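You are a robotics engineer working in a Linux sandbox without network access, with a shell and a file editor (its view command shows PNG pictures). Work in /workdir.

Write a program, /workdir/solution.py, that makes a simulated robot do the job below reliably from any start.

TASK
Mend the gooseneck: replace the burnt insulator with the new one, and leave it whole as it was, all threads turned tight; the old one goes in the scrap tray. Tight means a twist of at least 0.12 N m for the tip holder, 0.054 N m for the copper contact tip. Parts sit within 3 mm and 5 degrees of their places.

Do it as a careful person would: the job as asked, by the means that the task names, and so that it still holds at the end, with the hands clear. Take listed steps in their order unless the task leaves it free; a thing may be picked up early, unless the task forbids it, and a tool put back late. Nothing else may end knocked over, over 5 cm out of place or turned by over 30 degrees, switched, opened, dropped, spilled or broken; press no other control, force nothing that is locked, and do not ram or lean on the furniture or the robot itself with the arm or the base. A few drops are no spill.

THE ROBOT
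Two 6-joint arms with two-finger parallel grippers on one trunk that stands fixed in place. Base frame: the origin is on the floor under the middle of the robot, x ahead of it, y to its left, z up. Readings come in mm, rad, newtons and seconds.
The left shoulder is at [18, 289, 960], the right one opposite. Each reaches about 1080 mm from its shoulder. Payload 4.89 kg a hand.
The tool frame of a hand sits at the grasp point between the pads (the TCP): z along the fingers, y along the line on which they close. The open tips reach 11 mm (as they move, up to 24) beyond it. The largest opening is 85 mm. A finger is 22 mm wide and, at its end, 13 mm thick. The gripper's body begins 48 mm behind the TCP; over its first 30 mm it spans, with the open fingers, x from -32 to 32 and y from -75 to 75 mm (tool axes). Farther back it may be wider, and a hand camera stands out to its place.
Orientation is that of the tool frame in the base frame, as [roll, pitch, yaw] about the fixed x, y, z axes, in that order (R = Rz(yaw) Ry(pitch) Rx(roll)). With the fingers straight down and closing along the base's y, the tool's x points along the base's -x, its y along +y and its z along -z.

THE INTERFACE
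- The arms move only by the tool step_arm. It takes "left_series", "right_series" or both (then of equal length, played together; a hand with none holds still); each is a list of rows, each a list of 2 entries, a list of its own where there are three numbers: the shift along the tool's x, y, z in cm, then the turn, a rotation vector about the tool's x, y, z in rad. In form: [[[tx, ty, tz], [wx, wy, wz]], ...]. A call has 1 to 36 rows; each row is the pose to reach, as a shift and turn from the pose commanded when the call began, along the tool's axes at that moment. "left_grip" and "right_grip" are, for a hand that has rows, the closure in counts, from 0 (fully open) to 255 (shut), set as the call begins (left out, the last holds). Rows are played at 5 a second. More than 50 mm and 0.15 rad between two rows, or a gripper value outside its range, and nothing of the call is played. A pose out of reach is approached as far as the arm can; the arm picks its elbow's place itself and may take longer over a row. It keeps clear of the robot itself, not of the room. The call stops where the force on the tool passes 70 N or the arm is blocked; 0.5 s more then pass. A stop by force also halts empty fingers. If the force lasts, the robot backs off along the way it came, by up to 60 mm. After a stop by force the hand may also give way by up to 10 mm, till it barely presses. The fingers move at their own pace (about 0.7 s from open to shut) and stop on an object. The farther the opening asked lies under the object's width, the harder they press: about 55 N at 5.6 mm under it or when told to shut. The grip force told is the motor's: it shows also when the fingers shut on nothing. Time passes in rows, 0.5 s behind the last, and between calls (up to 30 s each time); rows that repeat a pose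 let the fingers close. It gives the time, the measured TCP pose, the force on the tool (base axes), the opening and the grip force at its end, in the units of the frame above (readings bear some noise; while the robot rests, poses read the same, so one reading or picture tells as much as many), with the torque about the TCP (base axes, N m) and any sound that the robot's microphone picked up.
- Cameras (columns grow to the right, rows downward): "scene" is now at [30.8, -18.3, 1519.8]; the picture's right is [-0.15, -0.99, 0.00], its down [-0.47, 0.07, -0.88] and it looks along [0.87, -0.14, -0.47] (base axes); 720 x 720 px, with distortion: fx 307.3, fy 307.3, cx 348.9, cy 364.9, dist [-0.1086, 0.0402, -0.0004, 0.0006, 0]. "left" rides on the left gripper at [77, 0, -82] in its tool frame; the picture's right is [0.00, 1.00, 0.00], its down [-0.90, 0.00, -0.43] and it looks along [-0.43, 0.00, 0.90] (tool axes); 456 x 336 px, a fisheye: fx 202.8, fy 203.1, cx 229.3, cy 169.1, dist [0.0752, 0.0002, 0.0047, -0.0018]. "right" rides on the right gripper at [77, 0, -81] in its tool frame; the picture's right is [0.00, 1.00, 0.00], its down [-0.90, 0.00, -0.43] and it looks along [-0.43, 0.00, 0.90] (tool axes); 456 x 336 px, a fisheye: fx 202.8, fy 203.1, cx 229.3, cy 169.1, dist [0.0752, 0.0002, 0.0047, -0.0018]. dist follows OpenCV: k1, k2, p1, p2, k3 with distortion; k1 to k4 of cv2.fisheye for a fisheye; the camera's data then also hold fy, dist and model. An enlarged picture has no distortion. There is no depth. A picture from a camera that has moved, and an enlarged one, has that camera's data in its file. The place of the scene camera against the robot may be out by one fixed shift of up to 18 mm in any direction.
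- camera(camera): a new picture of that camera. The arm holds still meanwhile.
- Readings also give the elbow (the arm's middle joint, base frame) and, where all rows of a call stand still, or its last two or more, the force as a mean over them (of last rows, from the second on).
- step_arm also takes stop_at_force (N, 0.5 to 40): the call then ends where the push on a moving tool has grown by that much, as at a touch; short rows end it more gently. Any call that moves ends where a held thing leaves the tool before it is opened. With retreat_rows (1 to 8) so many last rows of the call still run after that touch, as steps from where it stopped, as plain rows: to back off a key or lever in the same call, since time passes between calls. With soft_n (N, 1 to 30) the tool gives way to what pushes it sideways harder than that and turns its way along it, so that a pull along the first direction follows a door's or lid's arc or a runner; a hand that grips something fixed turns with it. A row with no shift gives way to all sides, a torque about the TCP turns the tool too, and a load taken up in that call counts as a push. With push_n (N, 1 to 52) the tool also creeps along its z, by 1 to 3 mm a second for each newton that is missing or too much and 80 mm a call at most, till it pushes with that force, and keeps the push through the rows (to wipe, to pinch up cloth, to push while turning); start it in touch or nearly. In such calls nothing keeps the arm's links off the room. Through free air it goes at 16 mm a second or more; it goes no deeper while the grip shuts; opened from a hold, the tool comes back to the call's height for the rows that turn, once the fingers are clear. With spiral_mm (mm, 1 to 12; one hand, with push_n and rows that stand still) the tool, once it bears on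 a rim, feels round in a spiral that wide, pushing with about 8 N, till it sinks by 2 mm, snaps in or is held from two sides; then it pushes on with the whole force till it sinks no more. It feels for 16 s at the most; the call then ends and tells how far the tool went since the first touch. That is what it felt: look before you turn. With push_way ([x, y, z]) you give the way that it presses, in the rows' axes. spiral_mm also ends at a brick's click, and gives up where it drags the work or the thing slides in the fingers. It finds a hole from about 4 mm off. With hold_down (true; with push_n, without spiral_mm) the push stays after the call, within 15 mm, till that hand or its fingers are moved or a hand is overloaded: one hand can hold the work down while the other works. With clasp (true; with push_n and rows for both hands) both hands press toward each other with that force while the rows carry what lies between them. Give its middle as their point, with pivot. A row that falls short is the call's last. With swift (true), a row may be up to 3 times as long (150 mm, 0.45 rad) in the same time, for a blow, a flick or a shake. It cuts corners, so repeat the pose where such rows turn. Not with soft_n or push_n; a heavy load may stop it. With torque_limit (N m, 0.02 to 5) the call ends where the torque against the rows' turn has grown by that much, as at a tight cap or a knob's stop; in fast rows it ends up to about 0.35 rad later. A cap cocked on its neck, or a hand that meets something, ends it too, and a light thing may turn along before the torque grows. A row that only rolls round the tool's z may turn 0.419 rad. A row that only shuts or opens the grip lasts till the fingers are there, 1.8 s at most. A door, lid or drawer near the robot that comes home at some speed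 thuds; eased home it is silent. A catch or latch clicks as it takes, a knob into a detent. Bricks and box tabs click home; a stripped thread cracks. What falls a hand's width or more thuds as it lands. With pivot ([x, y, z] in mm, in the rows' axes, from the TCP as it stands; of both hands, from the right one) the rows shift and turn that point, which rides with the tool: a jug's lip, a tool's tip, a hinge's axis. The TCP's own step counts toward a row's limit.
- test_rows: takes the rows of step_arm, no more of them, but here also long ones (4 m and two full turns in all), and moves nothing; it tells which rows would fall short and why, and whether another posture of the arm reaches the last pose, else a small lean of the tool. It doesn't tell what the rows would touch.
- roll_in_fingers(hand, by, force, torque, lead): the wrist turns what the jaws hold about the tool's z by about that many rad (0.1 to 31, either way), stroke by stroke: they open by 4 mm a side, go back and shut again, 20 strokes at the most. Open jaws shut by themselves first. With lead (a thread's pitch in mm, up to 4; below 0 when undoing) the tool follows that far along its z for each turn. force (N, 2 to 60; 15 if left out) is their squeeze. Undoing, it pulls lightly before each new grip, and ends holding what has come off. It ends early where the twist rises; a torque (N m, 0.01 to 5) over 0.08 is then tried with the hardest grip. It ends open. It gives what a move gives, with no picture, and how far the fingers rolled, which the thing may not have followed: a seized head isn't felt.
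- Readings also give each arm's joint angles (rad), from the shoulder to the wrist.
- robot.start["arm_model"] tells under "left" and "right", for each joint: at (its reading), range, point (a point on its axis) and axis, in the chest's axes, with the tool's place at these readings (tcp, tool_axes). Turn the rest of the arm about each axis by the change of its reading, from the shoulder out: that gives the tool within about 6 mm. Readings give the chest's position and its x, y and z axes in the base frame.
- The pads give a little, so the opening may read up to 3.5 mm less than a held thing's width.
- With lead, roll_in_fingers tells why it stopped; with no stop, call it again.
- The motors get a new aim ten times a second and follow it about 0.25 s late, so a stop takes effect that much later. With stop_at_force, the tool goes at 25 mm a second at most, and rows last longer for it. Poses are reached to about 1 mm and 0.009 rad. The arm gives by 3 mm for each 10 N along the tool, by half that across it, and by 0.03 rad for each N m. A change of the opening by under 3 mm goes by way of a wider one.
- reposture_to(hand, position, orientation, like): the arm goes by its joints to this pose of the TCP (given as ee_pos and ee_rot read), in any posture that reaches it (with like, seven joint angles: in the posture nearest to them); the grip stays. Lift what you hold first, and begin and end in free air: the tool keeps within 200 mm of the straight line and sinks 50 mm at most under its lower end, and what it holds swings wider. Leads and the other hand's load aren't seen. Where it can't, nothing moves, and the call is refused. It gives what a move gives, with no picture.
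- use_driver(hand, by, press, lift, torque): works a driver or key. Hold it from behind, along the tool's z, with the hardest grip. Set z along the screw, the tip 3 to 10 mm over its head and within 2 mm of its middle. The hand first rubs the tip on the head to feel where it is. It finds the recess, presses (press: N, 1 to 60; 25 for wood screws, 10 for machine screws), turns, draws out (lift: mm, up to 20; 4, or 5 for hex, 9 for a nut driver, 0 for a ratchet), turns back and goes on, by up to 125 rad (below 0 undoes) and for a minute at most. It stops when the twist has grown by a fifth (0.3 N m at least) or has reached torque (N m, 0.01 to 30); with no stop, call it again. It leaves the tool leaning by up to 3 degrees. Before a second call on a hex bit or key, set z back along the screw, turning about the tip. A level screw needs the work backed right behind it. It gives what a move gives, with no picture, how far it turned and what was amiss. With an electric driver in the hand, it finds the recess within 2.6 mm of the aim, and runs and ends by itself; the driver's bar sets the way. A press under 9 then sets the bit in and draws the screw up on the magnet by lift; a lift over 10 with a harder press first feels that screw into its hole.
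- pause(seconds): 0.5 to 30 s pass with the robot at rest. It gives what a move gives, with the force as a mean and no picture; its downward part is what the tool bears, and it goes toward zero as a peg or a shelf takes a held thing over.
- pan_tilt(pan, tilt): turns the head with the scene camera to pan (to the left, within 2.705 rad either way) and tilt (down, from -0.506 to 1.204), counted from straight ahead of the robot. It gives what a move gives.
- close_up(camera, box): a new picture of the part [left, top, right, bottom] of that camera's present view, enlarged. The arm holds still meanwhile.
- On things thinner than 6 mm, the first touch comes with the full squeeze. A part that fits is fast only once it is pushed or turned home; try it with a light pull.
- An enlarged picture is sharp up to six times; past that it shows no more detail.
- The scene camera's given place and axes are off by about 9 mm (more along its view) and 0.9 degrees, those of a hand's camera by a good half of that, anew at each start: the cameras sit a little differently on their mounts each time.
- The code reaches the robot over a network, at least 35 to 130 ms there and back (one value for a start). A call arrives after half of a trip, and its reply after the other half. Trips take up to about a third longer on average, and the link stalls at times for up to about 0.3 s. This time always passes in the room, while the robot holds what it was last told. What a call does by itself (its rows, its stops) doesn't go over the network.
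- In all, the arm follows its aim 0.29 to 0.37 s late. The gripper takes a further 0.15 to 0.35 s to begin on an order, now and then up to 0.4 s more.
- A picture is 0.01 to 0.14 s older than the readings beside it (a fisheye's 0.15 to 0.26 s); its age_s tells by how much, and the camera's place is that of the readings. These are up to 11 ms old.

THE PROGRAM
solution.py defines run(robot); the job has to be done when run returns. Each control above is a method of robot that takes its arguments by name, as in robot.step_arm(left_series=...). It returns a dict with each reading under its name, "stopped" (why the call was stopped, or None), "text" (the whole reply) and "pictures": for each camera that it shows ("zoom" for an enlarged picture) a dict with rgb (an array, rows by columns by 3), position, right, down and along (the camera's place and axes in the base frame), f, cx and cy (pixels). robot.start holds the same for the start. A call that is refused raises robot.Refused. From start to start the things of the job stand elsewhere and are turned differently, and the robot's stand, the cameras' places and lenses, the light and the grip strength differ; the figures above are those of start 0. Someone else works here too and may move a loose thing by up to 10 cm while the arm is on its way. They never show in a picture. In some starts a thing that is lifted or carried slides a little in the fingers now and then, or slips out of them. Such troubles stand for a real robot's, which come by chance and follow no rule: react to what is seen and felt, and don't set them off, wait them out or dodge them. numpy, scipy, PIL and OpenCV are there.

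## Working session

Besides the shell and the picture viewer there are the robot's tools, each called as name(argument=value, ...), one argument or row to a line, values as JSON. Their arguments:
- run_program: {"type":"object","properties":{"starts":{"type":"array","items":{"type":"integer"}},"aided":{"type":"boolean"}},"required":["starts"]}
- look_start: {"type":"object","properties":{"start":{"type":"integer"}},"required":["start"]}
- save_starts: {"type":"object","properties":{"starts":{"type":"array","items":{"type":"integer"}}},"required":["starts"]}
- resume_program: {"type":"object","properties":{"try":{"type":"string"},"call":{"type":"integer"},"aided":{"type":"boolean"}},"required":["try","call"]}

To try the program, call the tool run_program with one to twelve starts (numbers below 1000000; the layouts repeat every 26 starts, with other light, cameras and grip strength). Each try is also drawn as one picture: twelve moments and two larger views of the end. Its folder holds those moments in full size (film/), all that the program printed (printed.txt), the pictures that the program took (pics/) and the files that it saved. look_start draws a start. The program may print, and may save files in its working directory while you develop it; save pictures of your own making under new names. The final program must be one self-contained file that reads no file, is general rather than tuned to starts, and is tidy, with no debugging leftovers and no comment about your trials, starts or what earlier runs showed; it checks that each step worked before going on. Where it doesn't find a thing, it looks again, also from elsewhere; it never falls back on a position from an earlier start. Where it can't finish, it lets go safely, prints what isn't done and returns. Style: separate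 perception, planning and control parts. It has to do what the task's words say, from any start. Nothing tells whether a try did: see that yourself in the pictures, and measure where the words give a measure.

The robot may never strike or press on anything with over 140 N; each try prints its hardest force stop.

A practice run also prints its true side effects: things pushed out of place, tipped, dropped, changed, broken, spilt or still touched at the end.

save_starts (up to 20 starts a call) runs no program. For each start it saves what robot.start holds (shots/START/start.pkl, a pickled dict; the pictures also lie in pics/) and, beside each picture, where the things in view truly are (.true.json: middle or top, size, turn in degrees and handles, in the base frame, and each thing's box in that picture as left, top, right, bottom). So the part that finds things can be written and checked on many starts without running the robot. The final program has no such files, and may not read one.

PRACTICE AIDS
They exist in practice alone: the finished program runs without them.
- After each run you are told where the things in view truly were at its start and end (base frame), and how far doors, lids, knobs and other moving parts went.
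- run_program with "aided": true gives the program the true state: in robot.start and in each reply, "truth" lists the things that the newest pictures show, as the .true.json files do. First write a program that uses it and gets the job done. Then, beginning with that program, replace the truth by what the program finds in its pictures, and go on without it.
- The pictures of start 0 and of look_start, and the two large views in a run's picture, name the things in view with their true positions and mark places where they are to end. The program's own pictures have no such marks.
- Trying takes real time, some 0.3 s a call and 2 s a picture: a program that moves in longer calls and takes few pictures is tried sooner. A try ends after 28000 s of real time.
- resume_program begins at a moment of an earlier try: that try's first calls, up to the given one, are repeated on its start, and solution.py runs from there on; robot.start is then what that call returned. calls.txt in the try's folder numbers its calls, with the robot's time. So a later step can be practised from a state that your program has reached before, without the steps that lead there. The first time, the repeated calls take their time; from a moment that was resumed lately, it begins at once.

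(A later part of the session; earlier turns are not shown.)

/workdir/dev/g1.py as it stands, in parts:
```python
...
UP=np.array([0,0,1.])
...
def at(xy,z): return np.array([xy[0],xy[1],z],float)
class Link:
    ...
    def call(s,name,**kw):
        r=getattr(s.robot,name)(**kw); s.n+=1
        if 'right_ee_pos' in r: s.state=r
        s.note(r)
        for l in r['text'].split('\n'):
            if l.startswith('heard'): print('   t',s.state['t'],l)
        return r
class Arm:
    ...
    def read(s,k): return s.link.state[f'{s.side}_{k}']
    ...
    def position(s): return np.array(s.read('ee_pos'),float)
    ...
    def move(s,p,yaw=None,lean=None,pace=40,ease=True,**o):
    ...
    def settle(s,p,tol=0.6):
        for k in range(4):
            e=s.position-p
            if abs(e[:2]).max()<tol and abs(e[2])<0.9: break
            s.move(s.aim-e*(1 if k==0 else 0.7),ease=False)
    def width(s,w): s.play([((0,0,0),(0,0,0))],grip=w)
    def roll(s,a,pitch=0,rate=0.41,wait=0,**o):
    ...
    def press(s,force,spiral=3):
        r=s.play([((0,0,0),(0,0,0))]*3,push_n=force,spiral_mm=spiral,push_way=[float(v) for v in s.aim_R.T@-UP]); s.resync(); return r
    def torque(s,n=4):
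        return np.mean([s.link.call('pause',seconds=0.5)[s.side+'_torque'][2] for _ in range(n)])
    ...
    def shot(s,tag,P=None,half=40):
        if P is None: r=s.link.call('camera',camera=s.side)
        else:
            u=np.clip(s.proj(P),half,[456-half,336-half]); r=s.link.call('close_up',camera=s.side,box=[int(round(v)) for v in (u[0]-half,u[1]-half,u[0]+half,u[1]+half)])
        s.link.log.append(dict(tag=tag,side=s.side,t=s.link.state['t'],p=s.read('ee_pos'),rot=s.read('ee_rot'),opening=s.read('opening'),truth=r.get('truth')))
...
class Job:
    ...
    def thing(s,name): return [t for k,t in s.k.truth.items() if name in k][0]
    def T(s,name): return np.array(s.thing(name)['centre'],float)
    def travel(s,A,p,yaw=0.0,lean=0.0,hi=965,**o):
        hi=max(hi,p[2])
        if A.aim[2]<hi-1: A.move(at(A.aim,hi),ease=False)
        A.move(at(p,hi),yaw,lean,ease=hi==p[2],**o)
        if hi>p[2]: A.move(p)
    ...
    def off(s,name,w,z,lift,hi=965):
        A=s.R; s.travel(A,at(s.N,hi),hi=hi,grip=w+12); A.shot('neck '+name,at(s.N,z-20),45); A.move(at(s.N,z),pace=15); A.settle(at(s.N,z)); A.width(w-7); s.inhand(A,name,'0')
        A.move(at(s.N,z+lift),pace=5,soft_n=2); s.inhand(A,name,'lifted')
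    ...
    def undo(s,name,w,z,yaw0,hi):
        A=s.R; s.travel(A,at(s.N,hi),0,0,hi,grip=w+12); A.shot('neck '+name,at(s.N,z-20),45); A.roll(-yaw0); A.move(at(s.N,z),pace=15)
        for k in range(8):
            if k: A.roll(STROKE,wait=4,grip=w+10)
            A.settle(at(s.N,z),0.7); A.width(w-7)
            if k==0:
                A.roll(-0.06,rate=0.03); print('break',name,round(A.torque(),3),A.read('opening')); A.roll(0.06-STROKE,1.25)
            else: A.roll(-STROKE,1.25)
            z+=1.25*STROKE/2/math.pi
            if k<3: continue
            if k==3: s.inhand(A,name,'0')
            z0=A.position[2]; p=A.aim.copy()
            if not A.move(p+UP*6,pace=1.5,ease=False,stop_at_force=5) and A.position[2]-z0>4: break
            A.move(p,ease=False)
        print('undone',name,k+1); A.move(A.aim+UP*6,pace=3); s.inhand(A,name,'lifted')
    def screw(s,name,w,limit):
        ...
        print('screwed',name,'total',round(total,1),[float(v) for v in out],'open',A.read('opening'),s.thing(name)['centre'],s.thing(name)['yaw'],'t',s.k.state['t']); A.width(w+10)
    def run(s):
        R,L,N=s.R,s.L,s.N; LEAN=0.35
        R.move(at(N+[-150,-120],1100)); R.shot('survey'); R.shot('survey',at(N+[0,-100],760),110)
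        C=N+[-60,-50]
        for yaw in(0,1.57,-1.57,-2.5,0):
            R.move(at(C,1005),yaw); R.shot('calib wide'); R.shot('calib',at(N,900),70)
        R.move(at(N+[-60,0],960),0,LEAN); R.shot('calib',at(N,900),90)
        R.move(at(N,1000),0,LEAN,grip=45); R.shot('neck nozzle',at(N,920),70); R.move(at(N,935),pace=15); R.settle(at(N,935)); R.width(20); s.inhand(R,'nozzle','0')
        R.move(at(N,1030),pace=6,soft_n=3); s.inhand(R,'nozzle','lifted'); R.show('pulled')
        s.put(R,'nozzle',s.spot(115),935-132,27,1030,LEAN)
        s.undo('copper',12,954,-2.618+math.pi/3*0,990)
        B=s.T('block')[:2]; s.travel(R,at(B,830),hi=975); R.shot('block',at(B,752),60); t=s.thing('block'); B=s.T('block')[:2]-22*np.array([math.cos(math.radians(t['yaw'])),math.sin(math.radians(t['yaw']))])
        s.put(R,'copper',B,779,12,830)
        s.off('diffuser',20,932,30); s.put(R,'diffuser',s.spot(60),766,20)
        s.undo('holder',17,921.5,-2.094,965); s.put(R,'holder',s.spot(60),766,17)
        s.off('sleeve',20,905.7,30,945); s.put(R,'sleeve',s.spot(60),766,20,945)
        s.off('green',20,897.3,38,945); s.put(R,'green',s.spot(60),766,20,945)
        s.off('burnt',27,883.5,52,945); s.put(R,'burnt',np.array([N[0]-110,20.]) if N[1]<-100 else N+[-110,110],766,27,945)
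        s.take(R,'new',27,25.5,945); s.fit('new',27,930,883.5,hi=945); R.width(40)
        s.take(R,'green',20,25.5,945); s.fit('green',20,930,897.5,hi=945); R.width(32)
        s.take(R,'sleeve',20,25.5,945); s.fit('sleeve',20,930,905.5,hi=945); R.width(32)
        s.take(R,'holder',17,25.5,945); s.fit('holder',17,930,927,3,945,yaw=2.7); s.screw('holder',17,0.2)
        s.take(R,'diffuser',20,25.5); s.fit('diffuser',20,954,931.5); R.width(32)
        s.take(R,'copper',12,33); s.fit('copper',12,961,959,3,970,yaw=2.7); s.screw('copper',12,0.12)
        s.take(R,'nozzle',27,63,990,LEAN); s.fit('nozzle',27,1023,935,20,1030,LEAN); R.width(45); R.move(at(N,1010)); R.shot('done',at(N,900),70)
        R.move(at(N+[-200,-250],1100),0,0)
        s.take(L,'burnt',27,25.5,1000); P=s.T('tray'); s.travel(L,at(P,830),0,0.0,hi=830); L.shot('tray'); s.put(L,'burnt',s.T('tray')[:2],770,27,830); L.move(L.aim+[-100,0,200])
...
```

View /tmp/m.png

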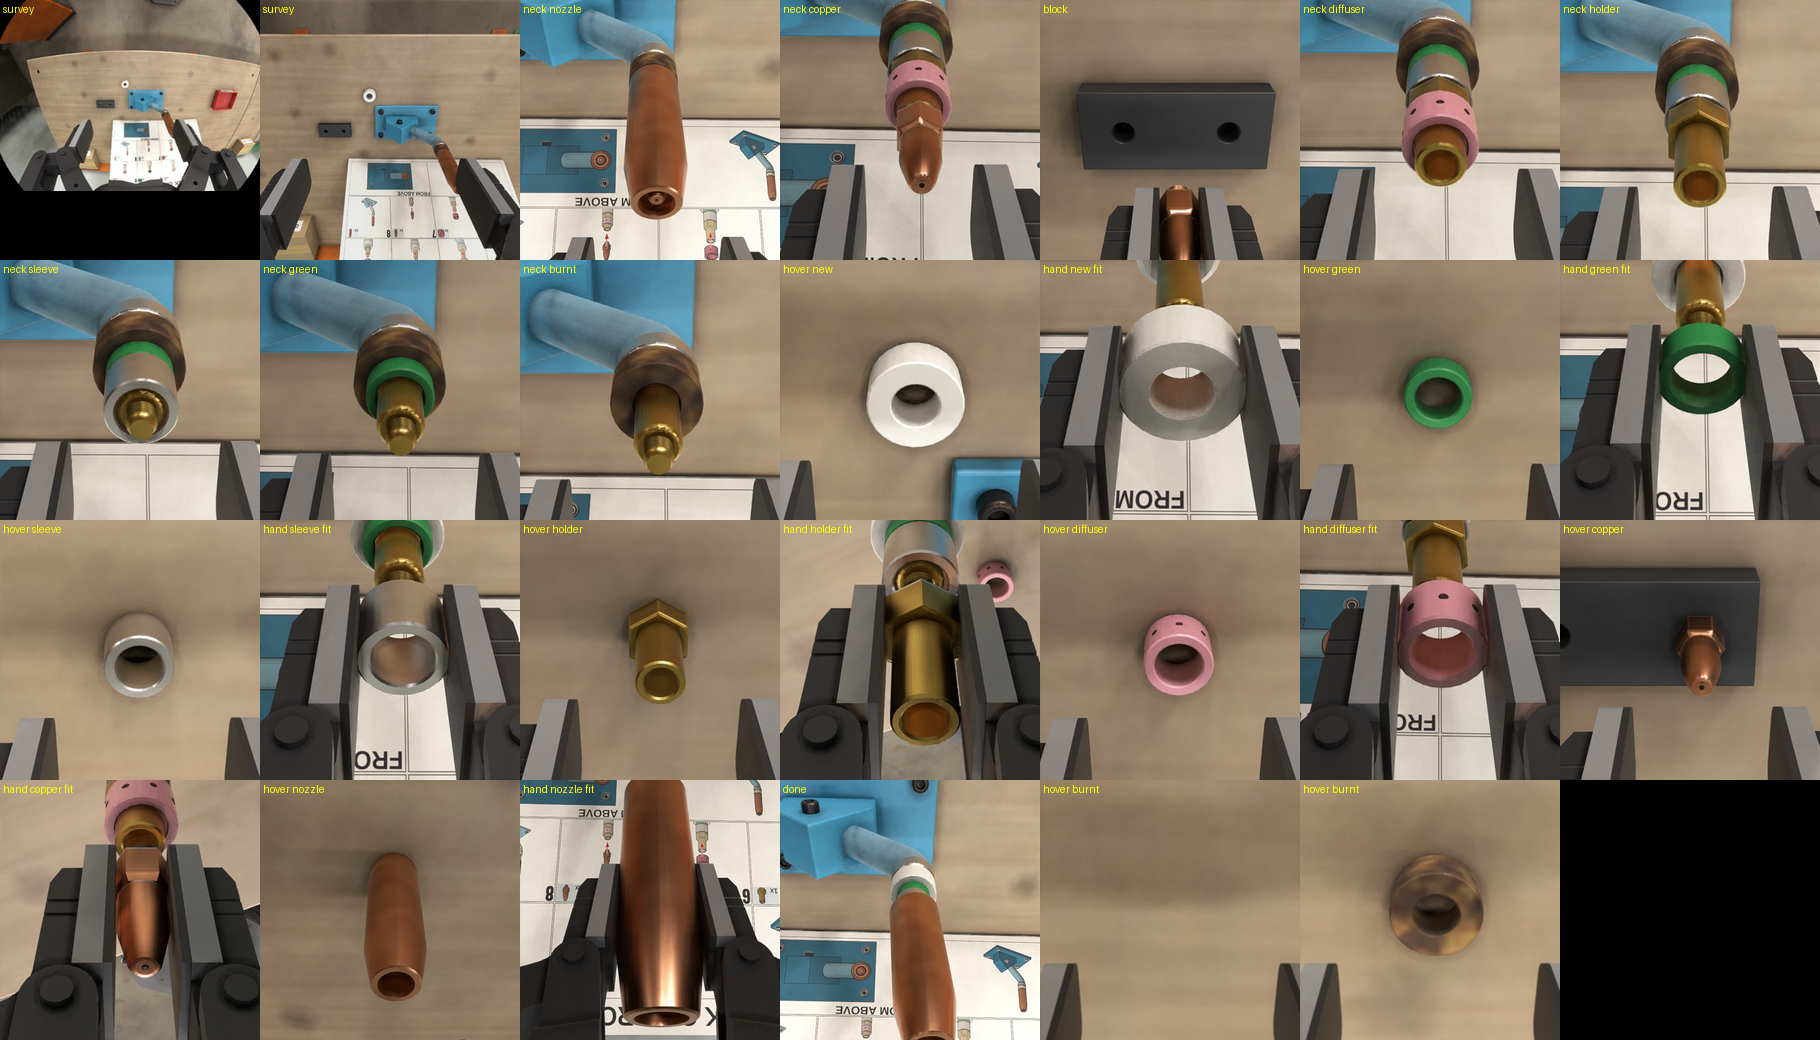

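```bash
cd /workdir/dev; python3 - <<'EOF'
s=open('g1.py').read()
s=s[:s.index("    def run(s):")]+'''
    def curve(s,step,n,tag,stop=9):
        A=s.R; out=[]
        for k in range(n):
            A.roll(step,rate=abs(step)/2); out.append(float(round(A.torque(2),2)))
            if abs(out[-1])>stop: break
        A.shot('c'); print(tag,step,out,A.read('opening'),A.read('gripper_force'),'yaw',s.thing('holder')['yaw'],s.thing('copper')['yaw'])
    def drop(s,name,i):
        A=s.R; g=s.rng; d=np.array([-g.uniform(60,110),g.uniform(-200,60),0]); far=g.uniform(0.1,0.9)
        A.move(A.aim+d*far,pace=20); p=A.aim.copy()
        if g.random()<0.5: A.move(at(p,p[2]-90*(np.linalg.norm(d*far)>75)),pace=20); p=A.aim.copy()
        try: A.move(p+d/np.linalg.norm(d)*50,pace=g.choice([6,12]),ease=False,grip=50)
        except Trouble: pass
        A.move(at(A.aim,1000),grip=85); A.move(at(s.N+[-70,-80],1000),0,0); A.shot('search '+name); P=s.T(name); t=s.thing(name)
        print('drop',name,'from',p-at(s.N,0),'->',P-at(s.N,0),'tilt',t['tilt'])
        if P[2]>700: A.shot('found '+name,P,30 if name!='nozzle' else 45)
    def run(s):
        R,L,N=s.R,s.L,s.N; LEAN=0.35; s.rng=np.random.default_rng(int(R.position[0]*10)); test=N[1]==-190
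        for p in([600,-330,1150],[620,-130,1130]):
            R.move(p,0,0.1); R.shot('survey'); R.shot('survey',at(N+[0,-100],760),110)
        C=N+[-50,-20]
        for yaw,lean in((1.57,0),(2.6,0),(-1.57,0),(0,0.3)):
            R.move(at(C,1010),yaw,lean); R.shot('calib',at(N+[0,-15],880),80)
        R.move(at(N,1000),0,LEAN,grip=45); R.move(at(N,935),pace=15); R.settle(at(N,935)); R.width(20)
        R.move(at(N,1030),pace=6,soft_n=3); s.drop('nozzle',0)
        s.undo('copper',12,954,-2.618,990)
        if test:
            R.move(R.aim-UP*4); R.press(3); s.screw('copper',12,0.12); R.roll(-R.yaw*0-1.0,wait=0); R.width(0); s.curve(0.06,14,'tip hard'); s.curve(-0.05,12,'tip loosen'); R.width(24); R.roll(R.yaw); s.undo('copper',12,954,-2.618,990)
        s.drop('copper',1)
        s.off('diffuser',20,932,30); s.drop('diffuser',2)
        if test:
            s.travel(R,at(N,965),grip=30); R.move(at(N,921.5),pace=15); R.settle(at(N,921.5)); R.width(0)
            s.curve(-0.05,3,'holder first'); s.curve(0.05,16,'holder tighten',0.3); s.curve(-0.04,14,'holder loosen'); s.curve(0.07,22,'holder hard'); s.curve(-0.05,14,'holder loosen'); R.width(30); R.move(at(N,965)); R.roll(R.yaw)
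        s.undo('holder',17,921.5,-2.094,965); s.drop('holder',3)
        s.off('sleeve',20,905.7,30,945); s.drop('sleeve',4)
        s.off('green',20,897.3,38,945); s.drop('green',5)
        s.off('burnt',27,883.5,52,945); s.drop('burnt',6)
        R.move(at(N,945),grip=40); R.shot('neck bare',at(N,880),45)
        R.move(at(N+[-100,-250],1050)); L.move(at(N+[-150,230],1000),-0.6,0.3); L.shot('left'); L.shot('left',at(N,850),60)
def run(robot):
    j=Job(robot)
    try: j.run()
    except Trouble as e: print('TROUBLE',e)
    finally: json.dump(j.k.log,open('log.json','w'))
'''
s=s.replace("if l.startswith('heard'):","if l.startswith('heard') and 'thud' not in l and 'pop' not in l:").replace("print('undone',name,k+1); ","").replace("print('break',name,round(A.torque(),3),A.read('opening')); ","")
open('../solution.py','w').write(s)
EOF
```

```text
(no output)
```

run_program(
  starts=[1,11,14,9,12,24,13],
  aided=true,
)

```text
start 1: the program ran to its end; ended at 677 s after 494 calls; force stops 0; side effects: none; picture: runs/014_start1/film.png
truly, at the start (base frame, mm): new insulator middle [840.0, -123.0, 747.0], turned 68.0 degrees; long nozzle middle [790.0, -190.0, 916.0], turned -90.0 degrees; burnt insulator middle [790.0, -190.0, 865.0], turned -90.0 degrees; neck scrap top [790.0, 160.0, 744.0], turned -90.0 degrees
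truly, at the end (base frame, mm): new insulator middle [840.0, -123.0, 747.0], turned 68.0 degrees; green seal ring middle [790.0, -191.0, 876.0], turned -75.0 degrees; steel sleeve middle [790.0, -191.0, 888.0], turned -38.0 degrees; gas diffuser middle [711.0, -258.0, 747.0], turned -115.0 degrees; tip holder middle [730.0, -181.0, 756.0], turned 49.0 degrees; copper contact tip middle [798.0, -189.0, 754.0], turned 128.0 degrees; long nozzle middle [674.0, -217.0, 753.0], turned -40.0 degrees; burnt insulator middle [790.0, -190.0, 865.0], turned -87.0 degrees; neck scrap top [790.0, 160.0, 744.0], turned -90.0 degrees; scrap tray middle [790.0, 160.0, 756.0], turned -90.0 degrees; leaflet middle [1031.0, -285.0, 873.0], turned -87.0 degrees; tip block middle [810.0, -420.0, 746.0], turned -90.0 degrees
drop nozzle from [ -41.6  -23.1 1030.1] -> [-116.  -27.  753.] tilt 90
screwed copper total 25.2 [0.14, 0.31, 0.32, 0.29, 0.29] open 14.3 [790.0, -190.0, 940.0] -31.0 t 177.3
tip hard 0.06 [0.19, 0.18, 0.12, 0.11, 0.09, 0.04, -0.01, -0.06, -0.08, -0.1, 0.06, 0.19, 0.35, 0.39] 13.2 43.8 yaw -90.0 -32.0
tip loosen -0.05 [0.25, 0.06, -0.04, -0.06, -0.07, -0.06, -0.06, -0.08, -0.04, 0.02, -0.03, -0.04] 12.4 43.9 yaw -90.0 -5.0
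drop copper from [-19.1  -9.5 971.2] -> [  8.   1. 754.] tilt 90
drop diffuser from [-47.1 -57.8 960.9] -> [-79. -68. 747.] tilt 0
holder first -0.05 [-0.02, -0.01, -0.03] 17.0 43.7 yaw -81.0 128.0
holder tighten 0.05 [0.02, -0.02, -0.0, 0.01, 0.0, 0.01, 0.04, 0.02, 0.01, -0.02, 0.02, 0.02, 0.01, 0.0, -0.0, 0.12] 17.0 43.9 yaw -127.0 128.0
holder loosen -0.04 [-0.08, -0.16, -0.23, -0.17, -0.12, -0.12, -0.12, -0.04, -0.08, -0.02, -0.02, -0.02, -0.02, -0.02] 17.4 44.5 yaw -96.0 128.0
holder hard 0.07 [0.03, 0.05, 0.05, 0.1, 0.11, 0.18, 0.19, 0.24, 0.25, 0.24, 0.24, 0.22, 0.18, 0.14, 0.13, 0.1, 0.02, 0.02, -0.06, -0.11, -0.14, -0.15] 17.2 43.3 yaw -126.0 128.0
holder loosen -0.05 [-0.2, -0.19, -0.2, -0.16, -0.11, -0.07, -0.04, -0.02, -0.02, -0.03, -0.02, -0.01, -0.04, -0.02] 16.8 43.4 yaw -83.0 128.0
drop holder from [ -62.7 -149.5  938.8] -> [-60.   9. 756.] tilt 0
SLIDE sleeve lifted t 676.8 [ 0.2 -0.7 19.2] -> [  51.  -132.7   53. ] tilt 0 0 open 30.9 at [790.0, -191.0, 888.0]
TROUBLE dropped

start 11: the program ran to its end; ended at 725 s after 530 calls; force stops 0; side effects: neck insulator old on the floor; neck seal on the floor; neck insulator old was dropped, not set down; picture: runs/014_start11/film.png
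truly, at the start (base frame, mm): new insulator middle [788.0, -367.0, 747.0], turned -147.0 degrees; long nozzle middle [840.0, -190.0, 916.0], turned -90.0 degrees; burnt insulator middle [840.0, -190.0, 865.0], turned -90.0 degrees; neck scrap top [840.0, 160.0, 744.0], turned -90.0 degrees
truly, at the end (base frame, mm): new insulator middle [812.0, -405.0, 747.0], turned -76.0 degrees; steel sleeve middle [769.0, -198.0, 748.0], turned -69.0 degrees; gas diffuser middle [645.0, -98.0, 750.0], turned -59.0 degrees; tip holder middle [744.0, -193.0, 756.0], turned -166.0 degrees; copper contact tip middle [768.0, -224.0, 746.0], turned 75.0 degrees; long nozzle middle [773.0, -367.0, 753.0], turned -15.0 degrees; burnt insulator middle [252.0, 149.0, 7.0], turned 28.0 degrees; neck scrap top [840.0, 160.0, 744.0], turned -90.0 degrees; scrap tray middle [840.0, 160.0, 756.0], turned -90.0 degrees; tip block middle [860.0, -420.0, 746.0], turned -90.0 degrees; leaflet middle [1085.0, -106.0, 873.0], turned -77.0 degrees
drop nozzle from [ -58.2 -144.1  940.4] -> [ -57. -145.  784.] tilt 0
screwed copper total 25.2 [0.11, 0.25, 0.25, 0.25, 0.23] open 14.0 [840.0, -190.0, 940.0] -32.0 t 177.7
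tip hard 0.06 [0.26, 0.22, 0.18, 0.12, 0.08, 0.02, 0.0, -0.06, -0.08, -0.11, 0.06, 0.19, 0.39, 0.43] 13.1 45.8 yaw -90.0 -32.0
tip loosen -0.05 [0.23, 0.02, -0.07, -0.06, -0.06, -0.07, -0.07, -0.03, -0.07, -0.05, -0.02, -0.01] 12.6 45.7 yaw -90.0 -6.0
drop copper from [-10.5  -9.8 970.7] -> [-72. -34. 746.] tilt 90
drop diffuser from [-81.9 -32.4 872. ] -> [-195.   92.  750.] tilt 90
holder first -0.05 [-0.06, -0.01, -0.0] 16.8 45.9 yaw -82.0 75.0
holder tighten 0.05 [0.01, 0.0, 0.02, 0.03, -0.01, 0.05, 0.08, 0.06, 0.08, 0.08, 0.12, 0.16, 0.15, 0.22, 0.26, 0.25] 17.4 45.5 yaw -123.0 75.0
holder loosen -0.04 [0.11, -0.05, -0.14, -0.1, -0.17, -0.11, -0.08, -0.04, -0.05, -0.02, -0.04, -0.03, -0.0, -0.02] 17.1 45.3 yaw -96.0 75.0
holder hard 0.07 [0.05, 0.04, 0.08, 0.08, 0.14, 0.18, 0.25, 0.25, 0.25, 0.24, 0.25, 0.18, 0.23, 0.24, 0.18, 0.14, 0.07, 0.06, -0.04, -0.08, -0.15, -0.17] 17.7 45.4 yaw -128.0 75.0
holder loosen -0.05 [-0.18, -0.2, -0.2, -0.13, -0.12, -0.12, -0.08, -0.1, -0.11, -0.12, -0.03, -0.02, 0.02, -0.02] 16.9 45.7 yaw -83.0 75.0
drop holder from [-43.3  -7.  938. ] -> [-96.  -3. 756.] tilt 180
drop sleeve from [-68.   -7.6 936.2] -> [-71.  -8. 748.] tilt 0
drop green from [-13.7 -37.  935.3] -> [-577.  835.    4.] tilt 180
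drop burnt from [ -57. -119.  846.] -> [-588.  339.    7.] tilt 0

start 14: the program ran to its end; ended at 216 s after 126 calls; force stops 0; side effects: neck diffuser on the floor; picture: runs/014_start14/film.png
truly, at the start (base frame, mm): new insulator middle [773.0, -101.0, 747.0], turned -100.0 degrees; long nozzle middle [790.0, -140.0, 916.0], turned -90.0 degrees; burnt insulator middle [790.0, -140.0, 865.0], turned -90.0 degrees; neck scrap top [790.0, 210.0, 744.0], turned -90.0 degrees
truly, at the end (base frame, mm): new insulator middle [773.0, -101.0, 747.0], turned -100.0 degrees; green seal ring middle [790.0, -141.0, 876.0], turned -90.0 degrees; steel sleeve middle [790.0, -141.0, 888.0], turned -74.0 degrees; gas diffuser middle [732.0, -553.0, 7.0], turned 44.0 degrees; tip holder middle [735.0, -208.0, 753.0], turned 180.0 degrees; copper contact tip middle [754.0, -29.0, 746.0], turned -1.0 degrees; long nozzle middle [725.0, -272.0, 784.0], turned -90.0 degrees; burnt insulator middle [790.0, -141.0, 865.0], turned -90.0 degrees; neck scrap top [790.0, 210.0, 744.0], turned -90.0 degrees; leaflet middle [1052.0, -220.0, 873.0], turned -77.0 degrees; tip block middle [810.0, -370.0, 746.0], turned -90.0 degrees; scrap tray middle [790.0, 210.0, 756.0], turned -90.0 degrees
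drop nozzle from [ -64.8 -131.5  939.7] -> [ -65. -132.  784.] tilt 0
SLIDE copper lifted t 98.8 [ 0.2 -0.2 14. ] -> [ 0.3 -0.3 15.6] tilt 0 0 open 12.3 at [790.0, -139.0, 957.0]
drop copper from [-39.2  20.  971.6] -> [-36. 111. 746.] tilt 90
drop diffuser from [-11.  -14.  963.3] -> [ -58. -413.    7.] tilt 0
drop holder from [-31.6 -73.  848.9] -> [-55. -68. 753.] tilt 115
SLIDE sleeve lifted t 216.2 [ -7.2 -10.9   9.4] -> [  6.3 -20.2  47.6] tilt 0 0 open 32.7 at [790.0, -141.0, 888.0]
TROUBLE dropped

start 9: the program ran to its end; ended at 254 s after 157 calls; force stops 0; side effects: neck seal on the floor; neck diffuser on the floor; neck insulator old was dropped, not set down; picture: runs/014_start9/film.png
truly, at the start (base frame, mm): new insulator middle [800.0, -356.0, 747.0], turned -107.0 degrees; long nozzle middle [790.0, -40.0, 916.0], turned -90.0 degrees; burnt insulator middle [790.0, -40.0, 865.0], turned -90.0 degrees; neck scrap top [769.0, 58.0, 744.0], turned -164.0 degrees
truly, at the end (base frame, mm): new insulator middle [800.0, -356.0, 747.0], turned -107.0 degrees; green seal ring middle [-82.0, 523.0, 4.0], turned -131.0 degrees; steel sleeve middle [648.0, -64.0, 750.0], turned -91.0 degrees; gas diffuser middle [84.0, -326.0, 7.0], turned 169.0 degrees; tip holder middle [756.0, -84.0, 761.0], turned -92.0 degrees; copper contact tip middle [761.0, -108.0, 754.0], turned -7.0 degrees; long nozzle middle [732.0, -60.0, 753.0], turned -1.0 degrees; burnt insulator middle [728.0, -166.0, 747.0], turned -90.0 degrees; neck scrap top [769.0, 60.0, 744.0], turned -165.0 degrees; scrap tray middle [769.0, 60.0, 756.0], turned -165.0 degrees; tip block middle [810.0, -270.0, 746.0], turned -90.0 degrees
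drop nozzle from [-83.4 -82.2 940.3] -> [-57. -20. 753.] tilt 90
drop copper from [-10.8 -17.7 971.1] -> [-32. -62. 754.] tilt 94
drop diffuser from [ -50.2 -105.3  962.2] -> [-706. -286.    7.] tilt 0
drop holder from [-15.3  -5.  938.9] -> [-34. -44. 761.] tilt 118
drop sleeve from [-65.8 -25.4 935.2] -> [-142.  -24.  750.] tilt 90
drop green from [-64.8  -7.4 934.7] -> [-872.  563.    4.] tilt 0
drop burnt from [ -61.8 -122.8  845.7] -> [ -62. -126.  747.] tilt 0

start 12: the program ran to its end; ended at 243 s after 152 calls; force stops 0; side effects: neck seal on the floor; neck insulator old was dropped, not set down; picture: runs/014_start12/film.png
truly, at the start (base frame, mm): new insulator middle [871.0, -140.0, 747.0], turned 150.0 degrees; long nozzle middle [790.0, -90.0, 916.0], turned -90.0 degrees; burnt insulator middle [790.0, -90.0, 865.0], turned -90.0 degrees; neck scrap top [790.0, 260.0, 744.0], turned -90.0 degrees
truly, at the end (base frame, mm): new insulator middle [871.0, -140.0, 747.0], turned 150.0 degrees; steel sleeve middle [682.0, -305.0, 750.0], turned 46.0 degrees; gas diffuser middle [742.0, -37.0, 747.0], turned 121.0 degrees; tip holder middle [754.0, -109.0, 764.0], turned -30.0 degrees; copper contact tip middle [735.0, -108.0, 746.0], turned -18.0 degrees; long nozzle middle [729.0, -250.0, 784.0], turned -90.0 degrees; burnt insulator middle [669.0, -140.0, 753.0], turned -89.0 degrees; neck scrap top [790.0, 260.0, 744.0], turned -90.0 degrees; scrap tray middle [790.0, 260.0, 756.0], turned -90.0 degrees; tip block middle [810.0, -320.0, 746.0], turned -90.0 degrees
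drop nozzle from [ -60.8 -159.   940.1] -> [ -61. -160.  784.] tilt 0
drop copper from [-59.9 -35.5 971.2] -> [-55. -18. 746.] tilt 94
drop diffuser from [-67.8  -8.3 961.8] -> [-48.  53. 747.] tilt 0
drop holder from [-35.1 -19.8 938.7] -> [-36. -19. 764.] tilt 0
drop sleeve from [ -67.5 -157.5  936.2] -> [-108. -215.  750.] tilt 90
drop green from [-10.9 -27.6 935.1] -> [-394. -861.    4.] tilt 0
drop burnt from [-47.6 -48.9 935.8] -> [-121.  -50.  753.] tilt 90

start 24: the program ran to its end; ended at 261 s after 162 calls; force stops 0; side effects: neck diffuser on the floor; neck nozzle on the floor; neck insulator old was dropped, not set down; picture: runs/014_start24/film.png
truly, at the start (base frame, mm): new insulator middle [717.0, -296.0, 747.0], turned 7.0 degrees; long nozzle middle [790.0, -40.0, 916.0], turned -90.0 degrees; burnt insulator middle [790.0, -40.0, 865.0], turned -90.0 degrees; neck scrap top [790.0, 310.0, 744.0], turned -90.0 degrees
truly, at the end (base frame, mm): new insulator middle [717.0, -296.0, 747.0], turned 7.0 degrees; green seal ring middle [746.0, -59.0, 752.0], turned -90.0 degrees; steel sleeve middle [721.0, -199.0, 748.0], turned -89.0 degrees; gas diffuser middle [472.0, -224.0, 10.0], turned -179.0 degrees; tip holder middle [712.0, -76.0, 756.0], turned -30.0 degrees; copper contact tip middle [681.0, -125.0, 746.0], turned -127.0 degrees; long nozzle middle [538.0, 123.0, 13.0], turned -125.0 degrees; burnt insulator middle [730.0, -96.0, 751.0], turned -90.0 degrees; neck scrap top [790.0, 310.0, 744.0], turned -90.0 degrees; scrap tray middle [790.0, 310.0, 756.0], turned -90.0 degrees; tip block middle [810.0, -270.0, 746.0], turned -90.0 degrees
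drop nozzle from [ -48.8   20.7 1030.8] -> [-252.  163.   13.] tilt 90
drop copper from [ -62.4 -104.2  880.5] -> [-109.  -85.  746.] tilt 94
drop diffuser from [-12.6 -27.4 961.3] -> [-318. -184.   10.] tilt 90
drop holder from [-73.4 -36.5 848.9] -> [-78. -36. 756.] tilt 0
drop sleeve from [ -69.2 -158.6  935.8] -> [ -69. -159.  748.] tilt 0
drop green from [-41.7 -18.3 935.2] -> [-44. -19. 752.] tilt 0
drop burnt from [-59.1 -61.7 935. ] -> [-60. -56. 751.] tilt 18

start 13: the program ran to its end; ended at 256 s after 164 calls; force stops 0; side effects: neck insulator old was dropped, not set down; picture: runs/014_start13/film.png
truly, at the start (base frame, mm): new insulator middle [856.0, 21.0, 747.0], turned -76.0 degrees; long nozzle middle [840.0, -40.0, 916.0], turned -90.0 degrees; burnt insulator middle [840.0, -40.0, 865.0], turned -90.0 degrees; neck scrap top [840.0, 310.0, 744.0], turned -90.0 degrees
truly, at the end (base frame, mm): new insulator middle [856.0, 22.0, 747.0], turned -76.0 degrees; green seal ring middle [748.0, -146.0, 744.0], turned 18.0 degrees; steel sleeve middle [810.0, 169.0, 750.0], turned 118.0 degrees; gas diffuser middle [864.0, 17.0, 761.0], turned -83.0 degrees; tip holder middle [725.0, -92.0, 748.0], turned 84.0 degrees; copper contact tip middle [810.0, -64.0, 754.0], turned -16.0 degrees; long nozzle middle [655.0, 27.0, 753.0], turned 91.0 degrees; burnt insulator middle [741.0, -218.0, 753.0], turned 12.0 degrees; neck scrap top [840.0, 310.0, 744.0], turned -90.0 degrees; scrap tray middle [840.0, 310.0, 756.0], turned -90.0 degrees; tip block middle [860.0, -270.0, 746.0], turned -90.0 degrees; leaflet middle [1047.0, -121.0, 873.0], turned -102.0 degrees
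drop nozzle from [ -14.6   -8.7 1030.3] -> [-185.   67.  753.] tilt 90
drop copper from [-29.6 -54.9 971.4] -> [-30. -24. 754.] tilt 94
drop diffuser from [-24.2  12.2 961.5] -> [ 24.  57. 761.] tilt 0
drop holder from [-52.2 -59.7 849.1] -> [-115.  -53.  748.] tilt 96
drop sleeve from [-29.9  12.1 935.4] -> [-30. 209. 750.] tilt 90
drop green from [-36.1 -45.6 936.5] -> [ -92. -106.  744.] tilt 180
drop burnt from [-44.7 -71.6 934.1] -> [ -99. -178.  753.] tilt 90
```

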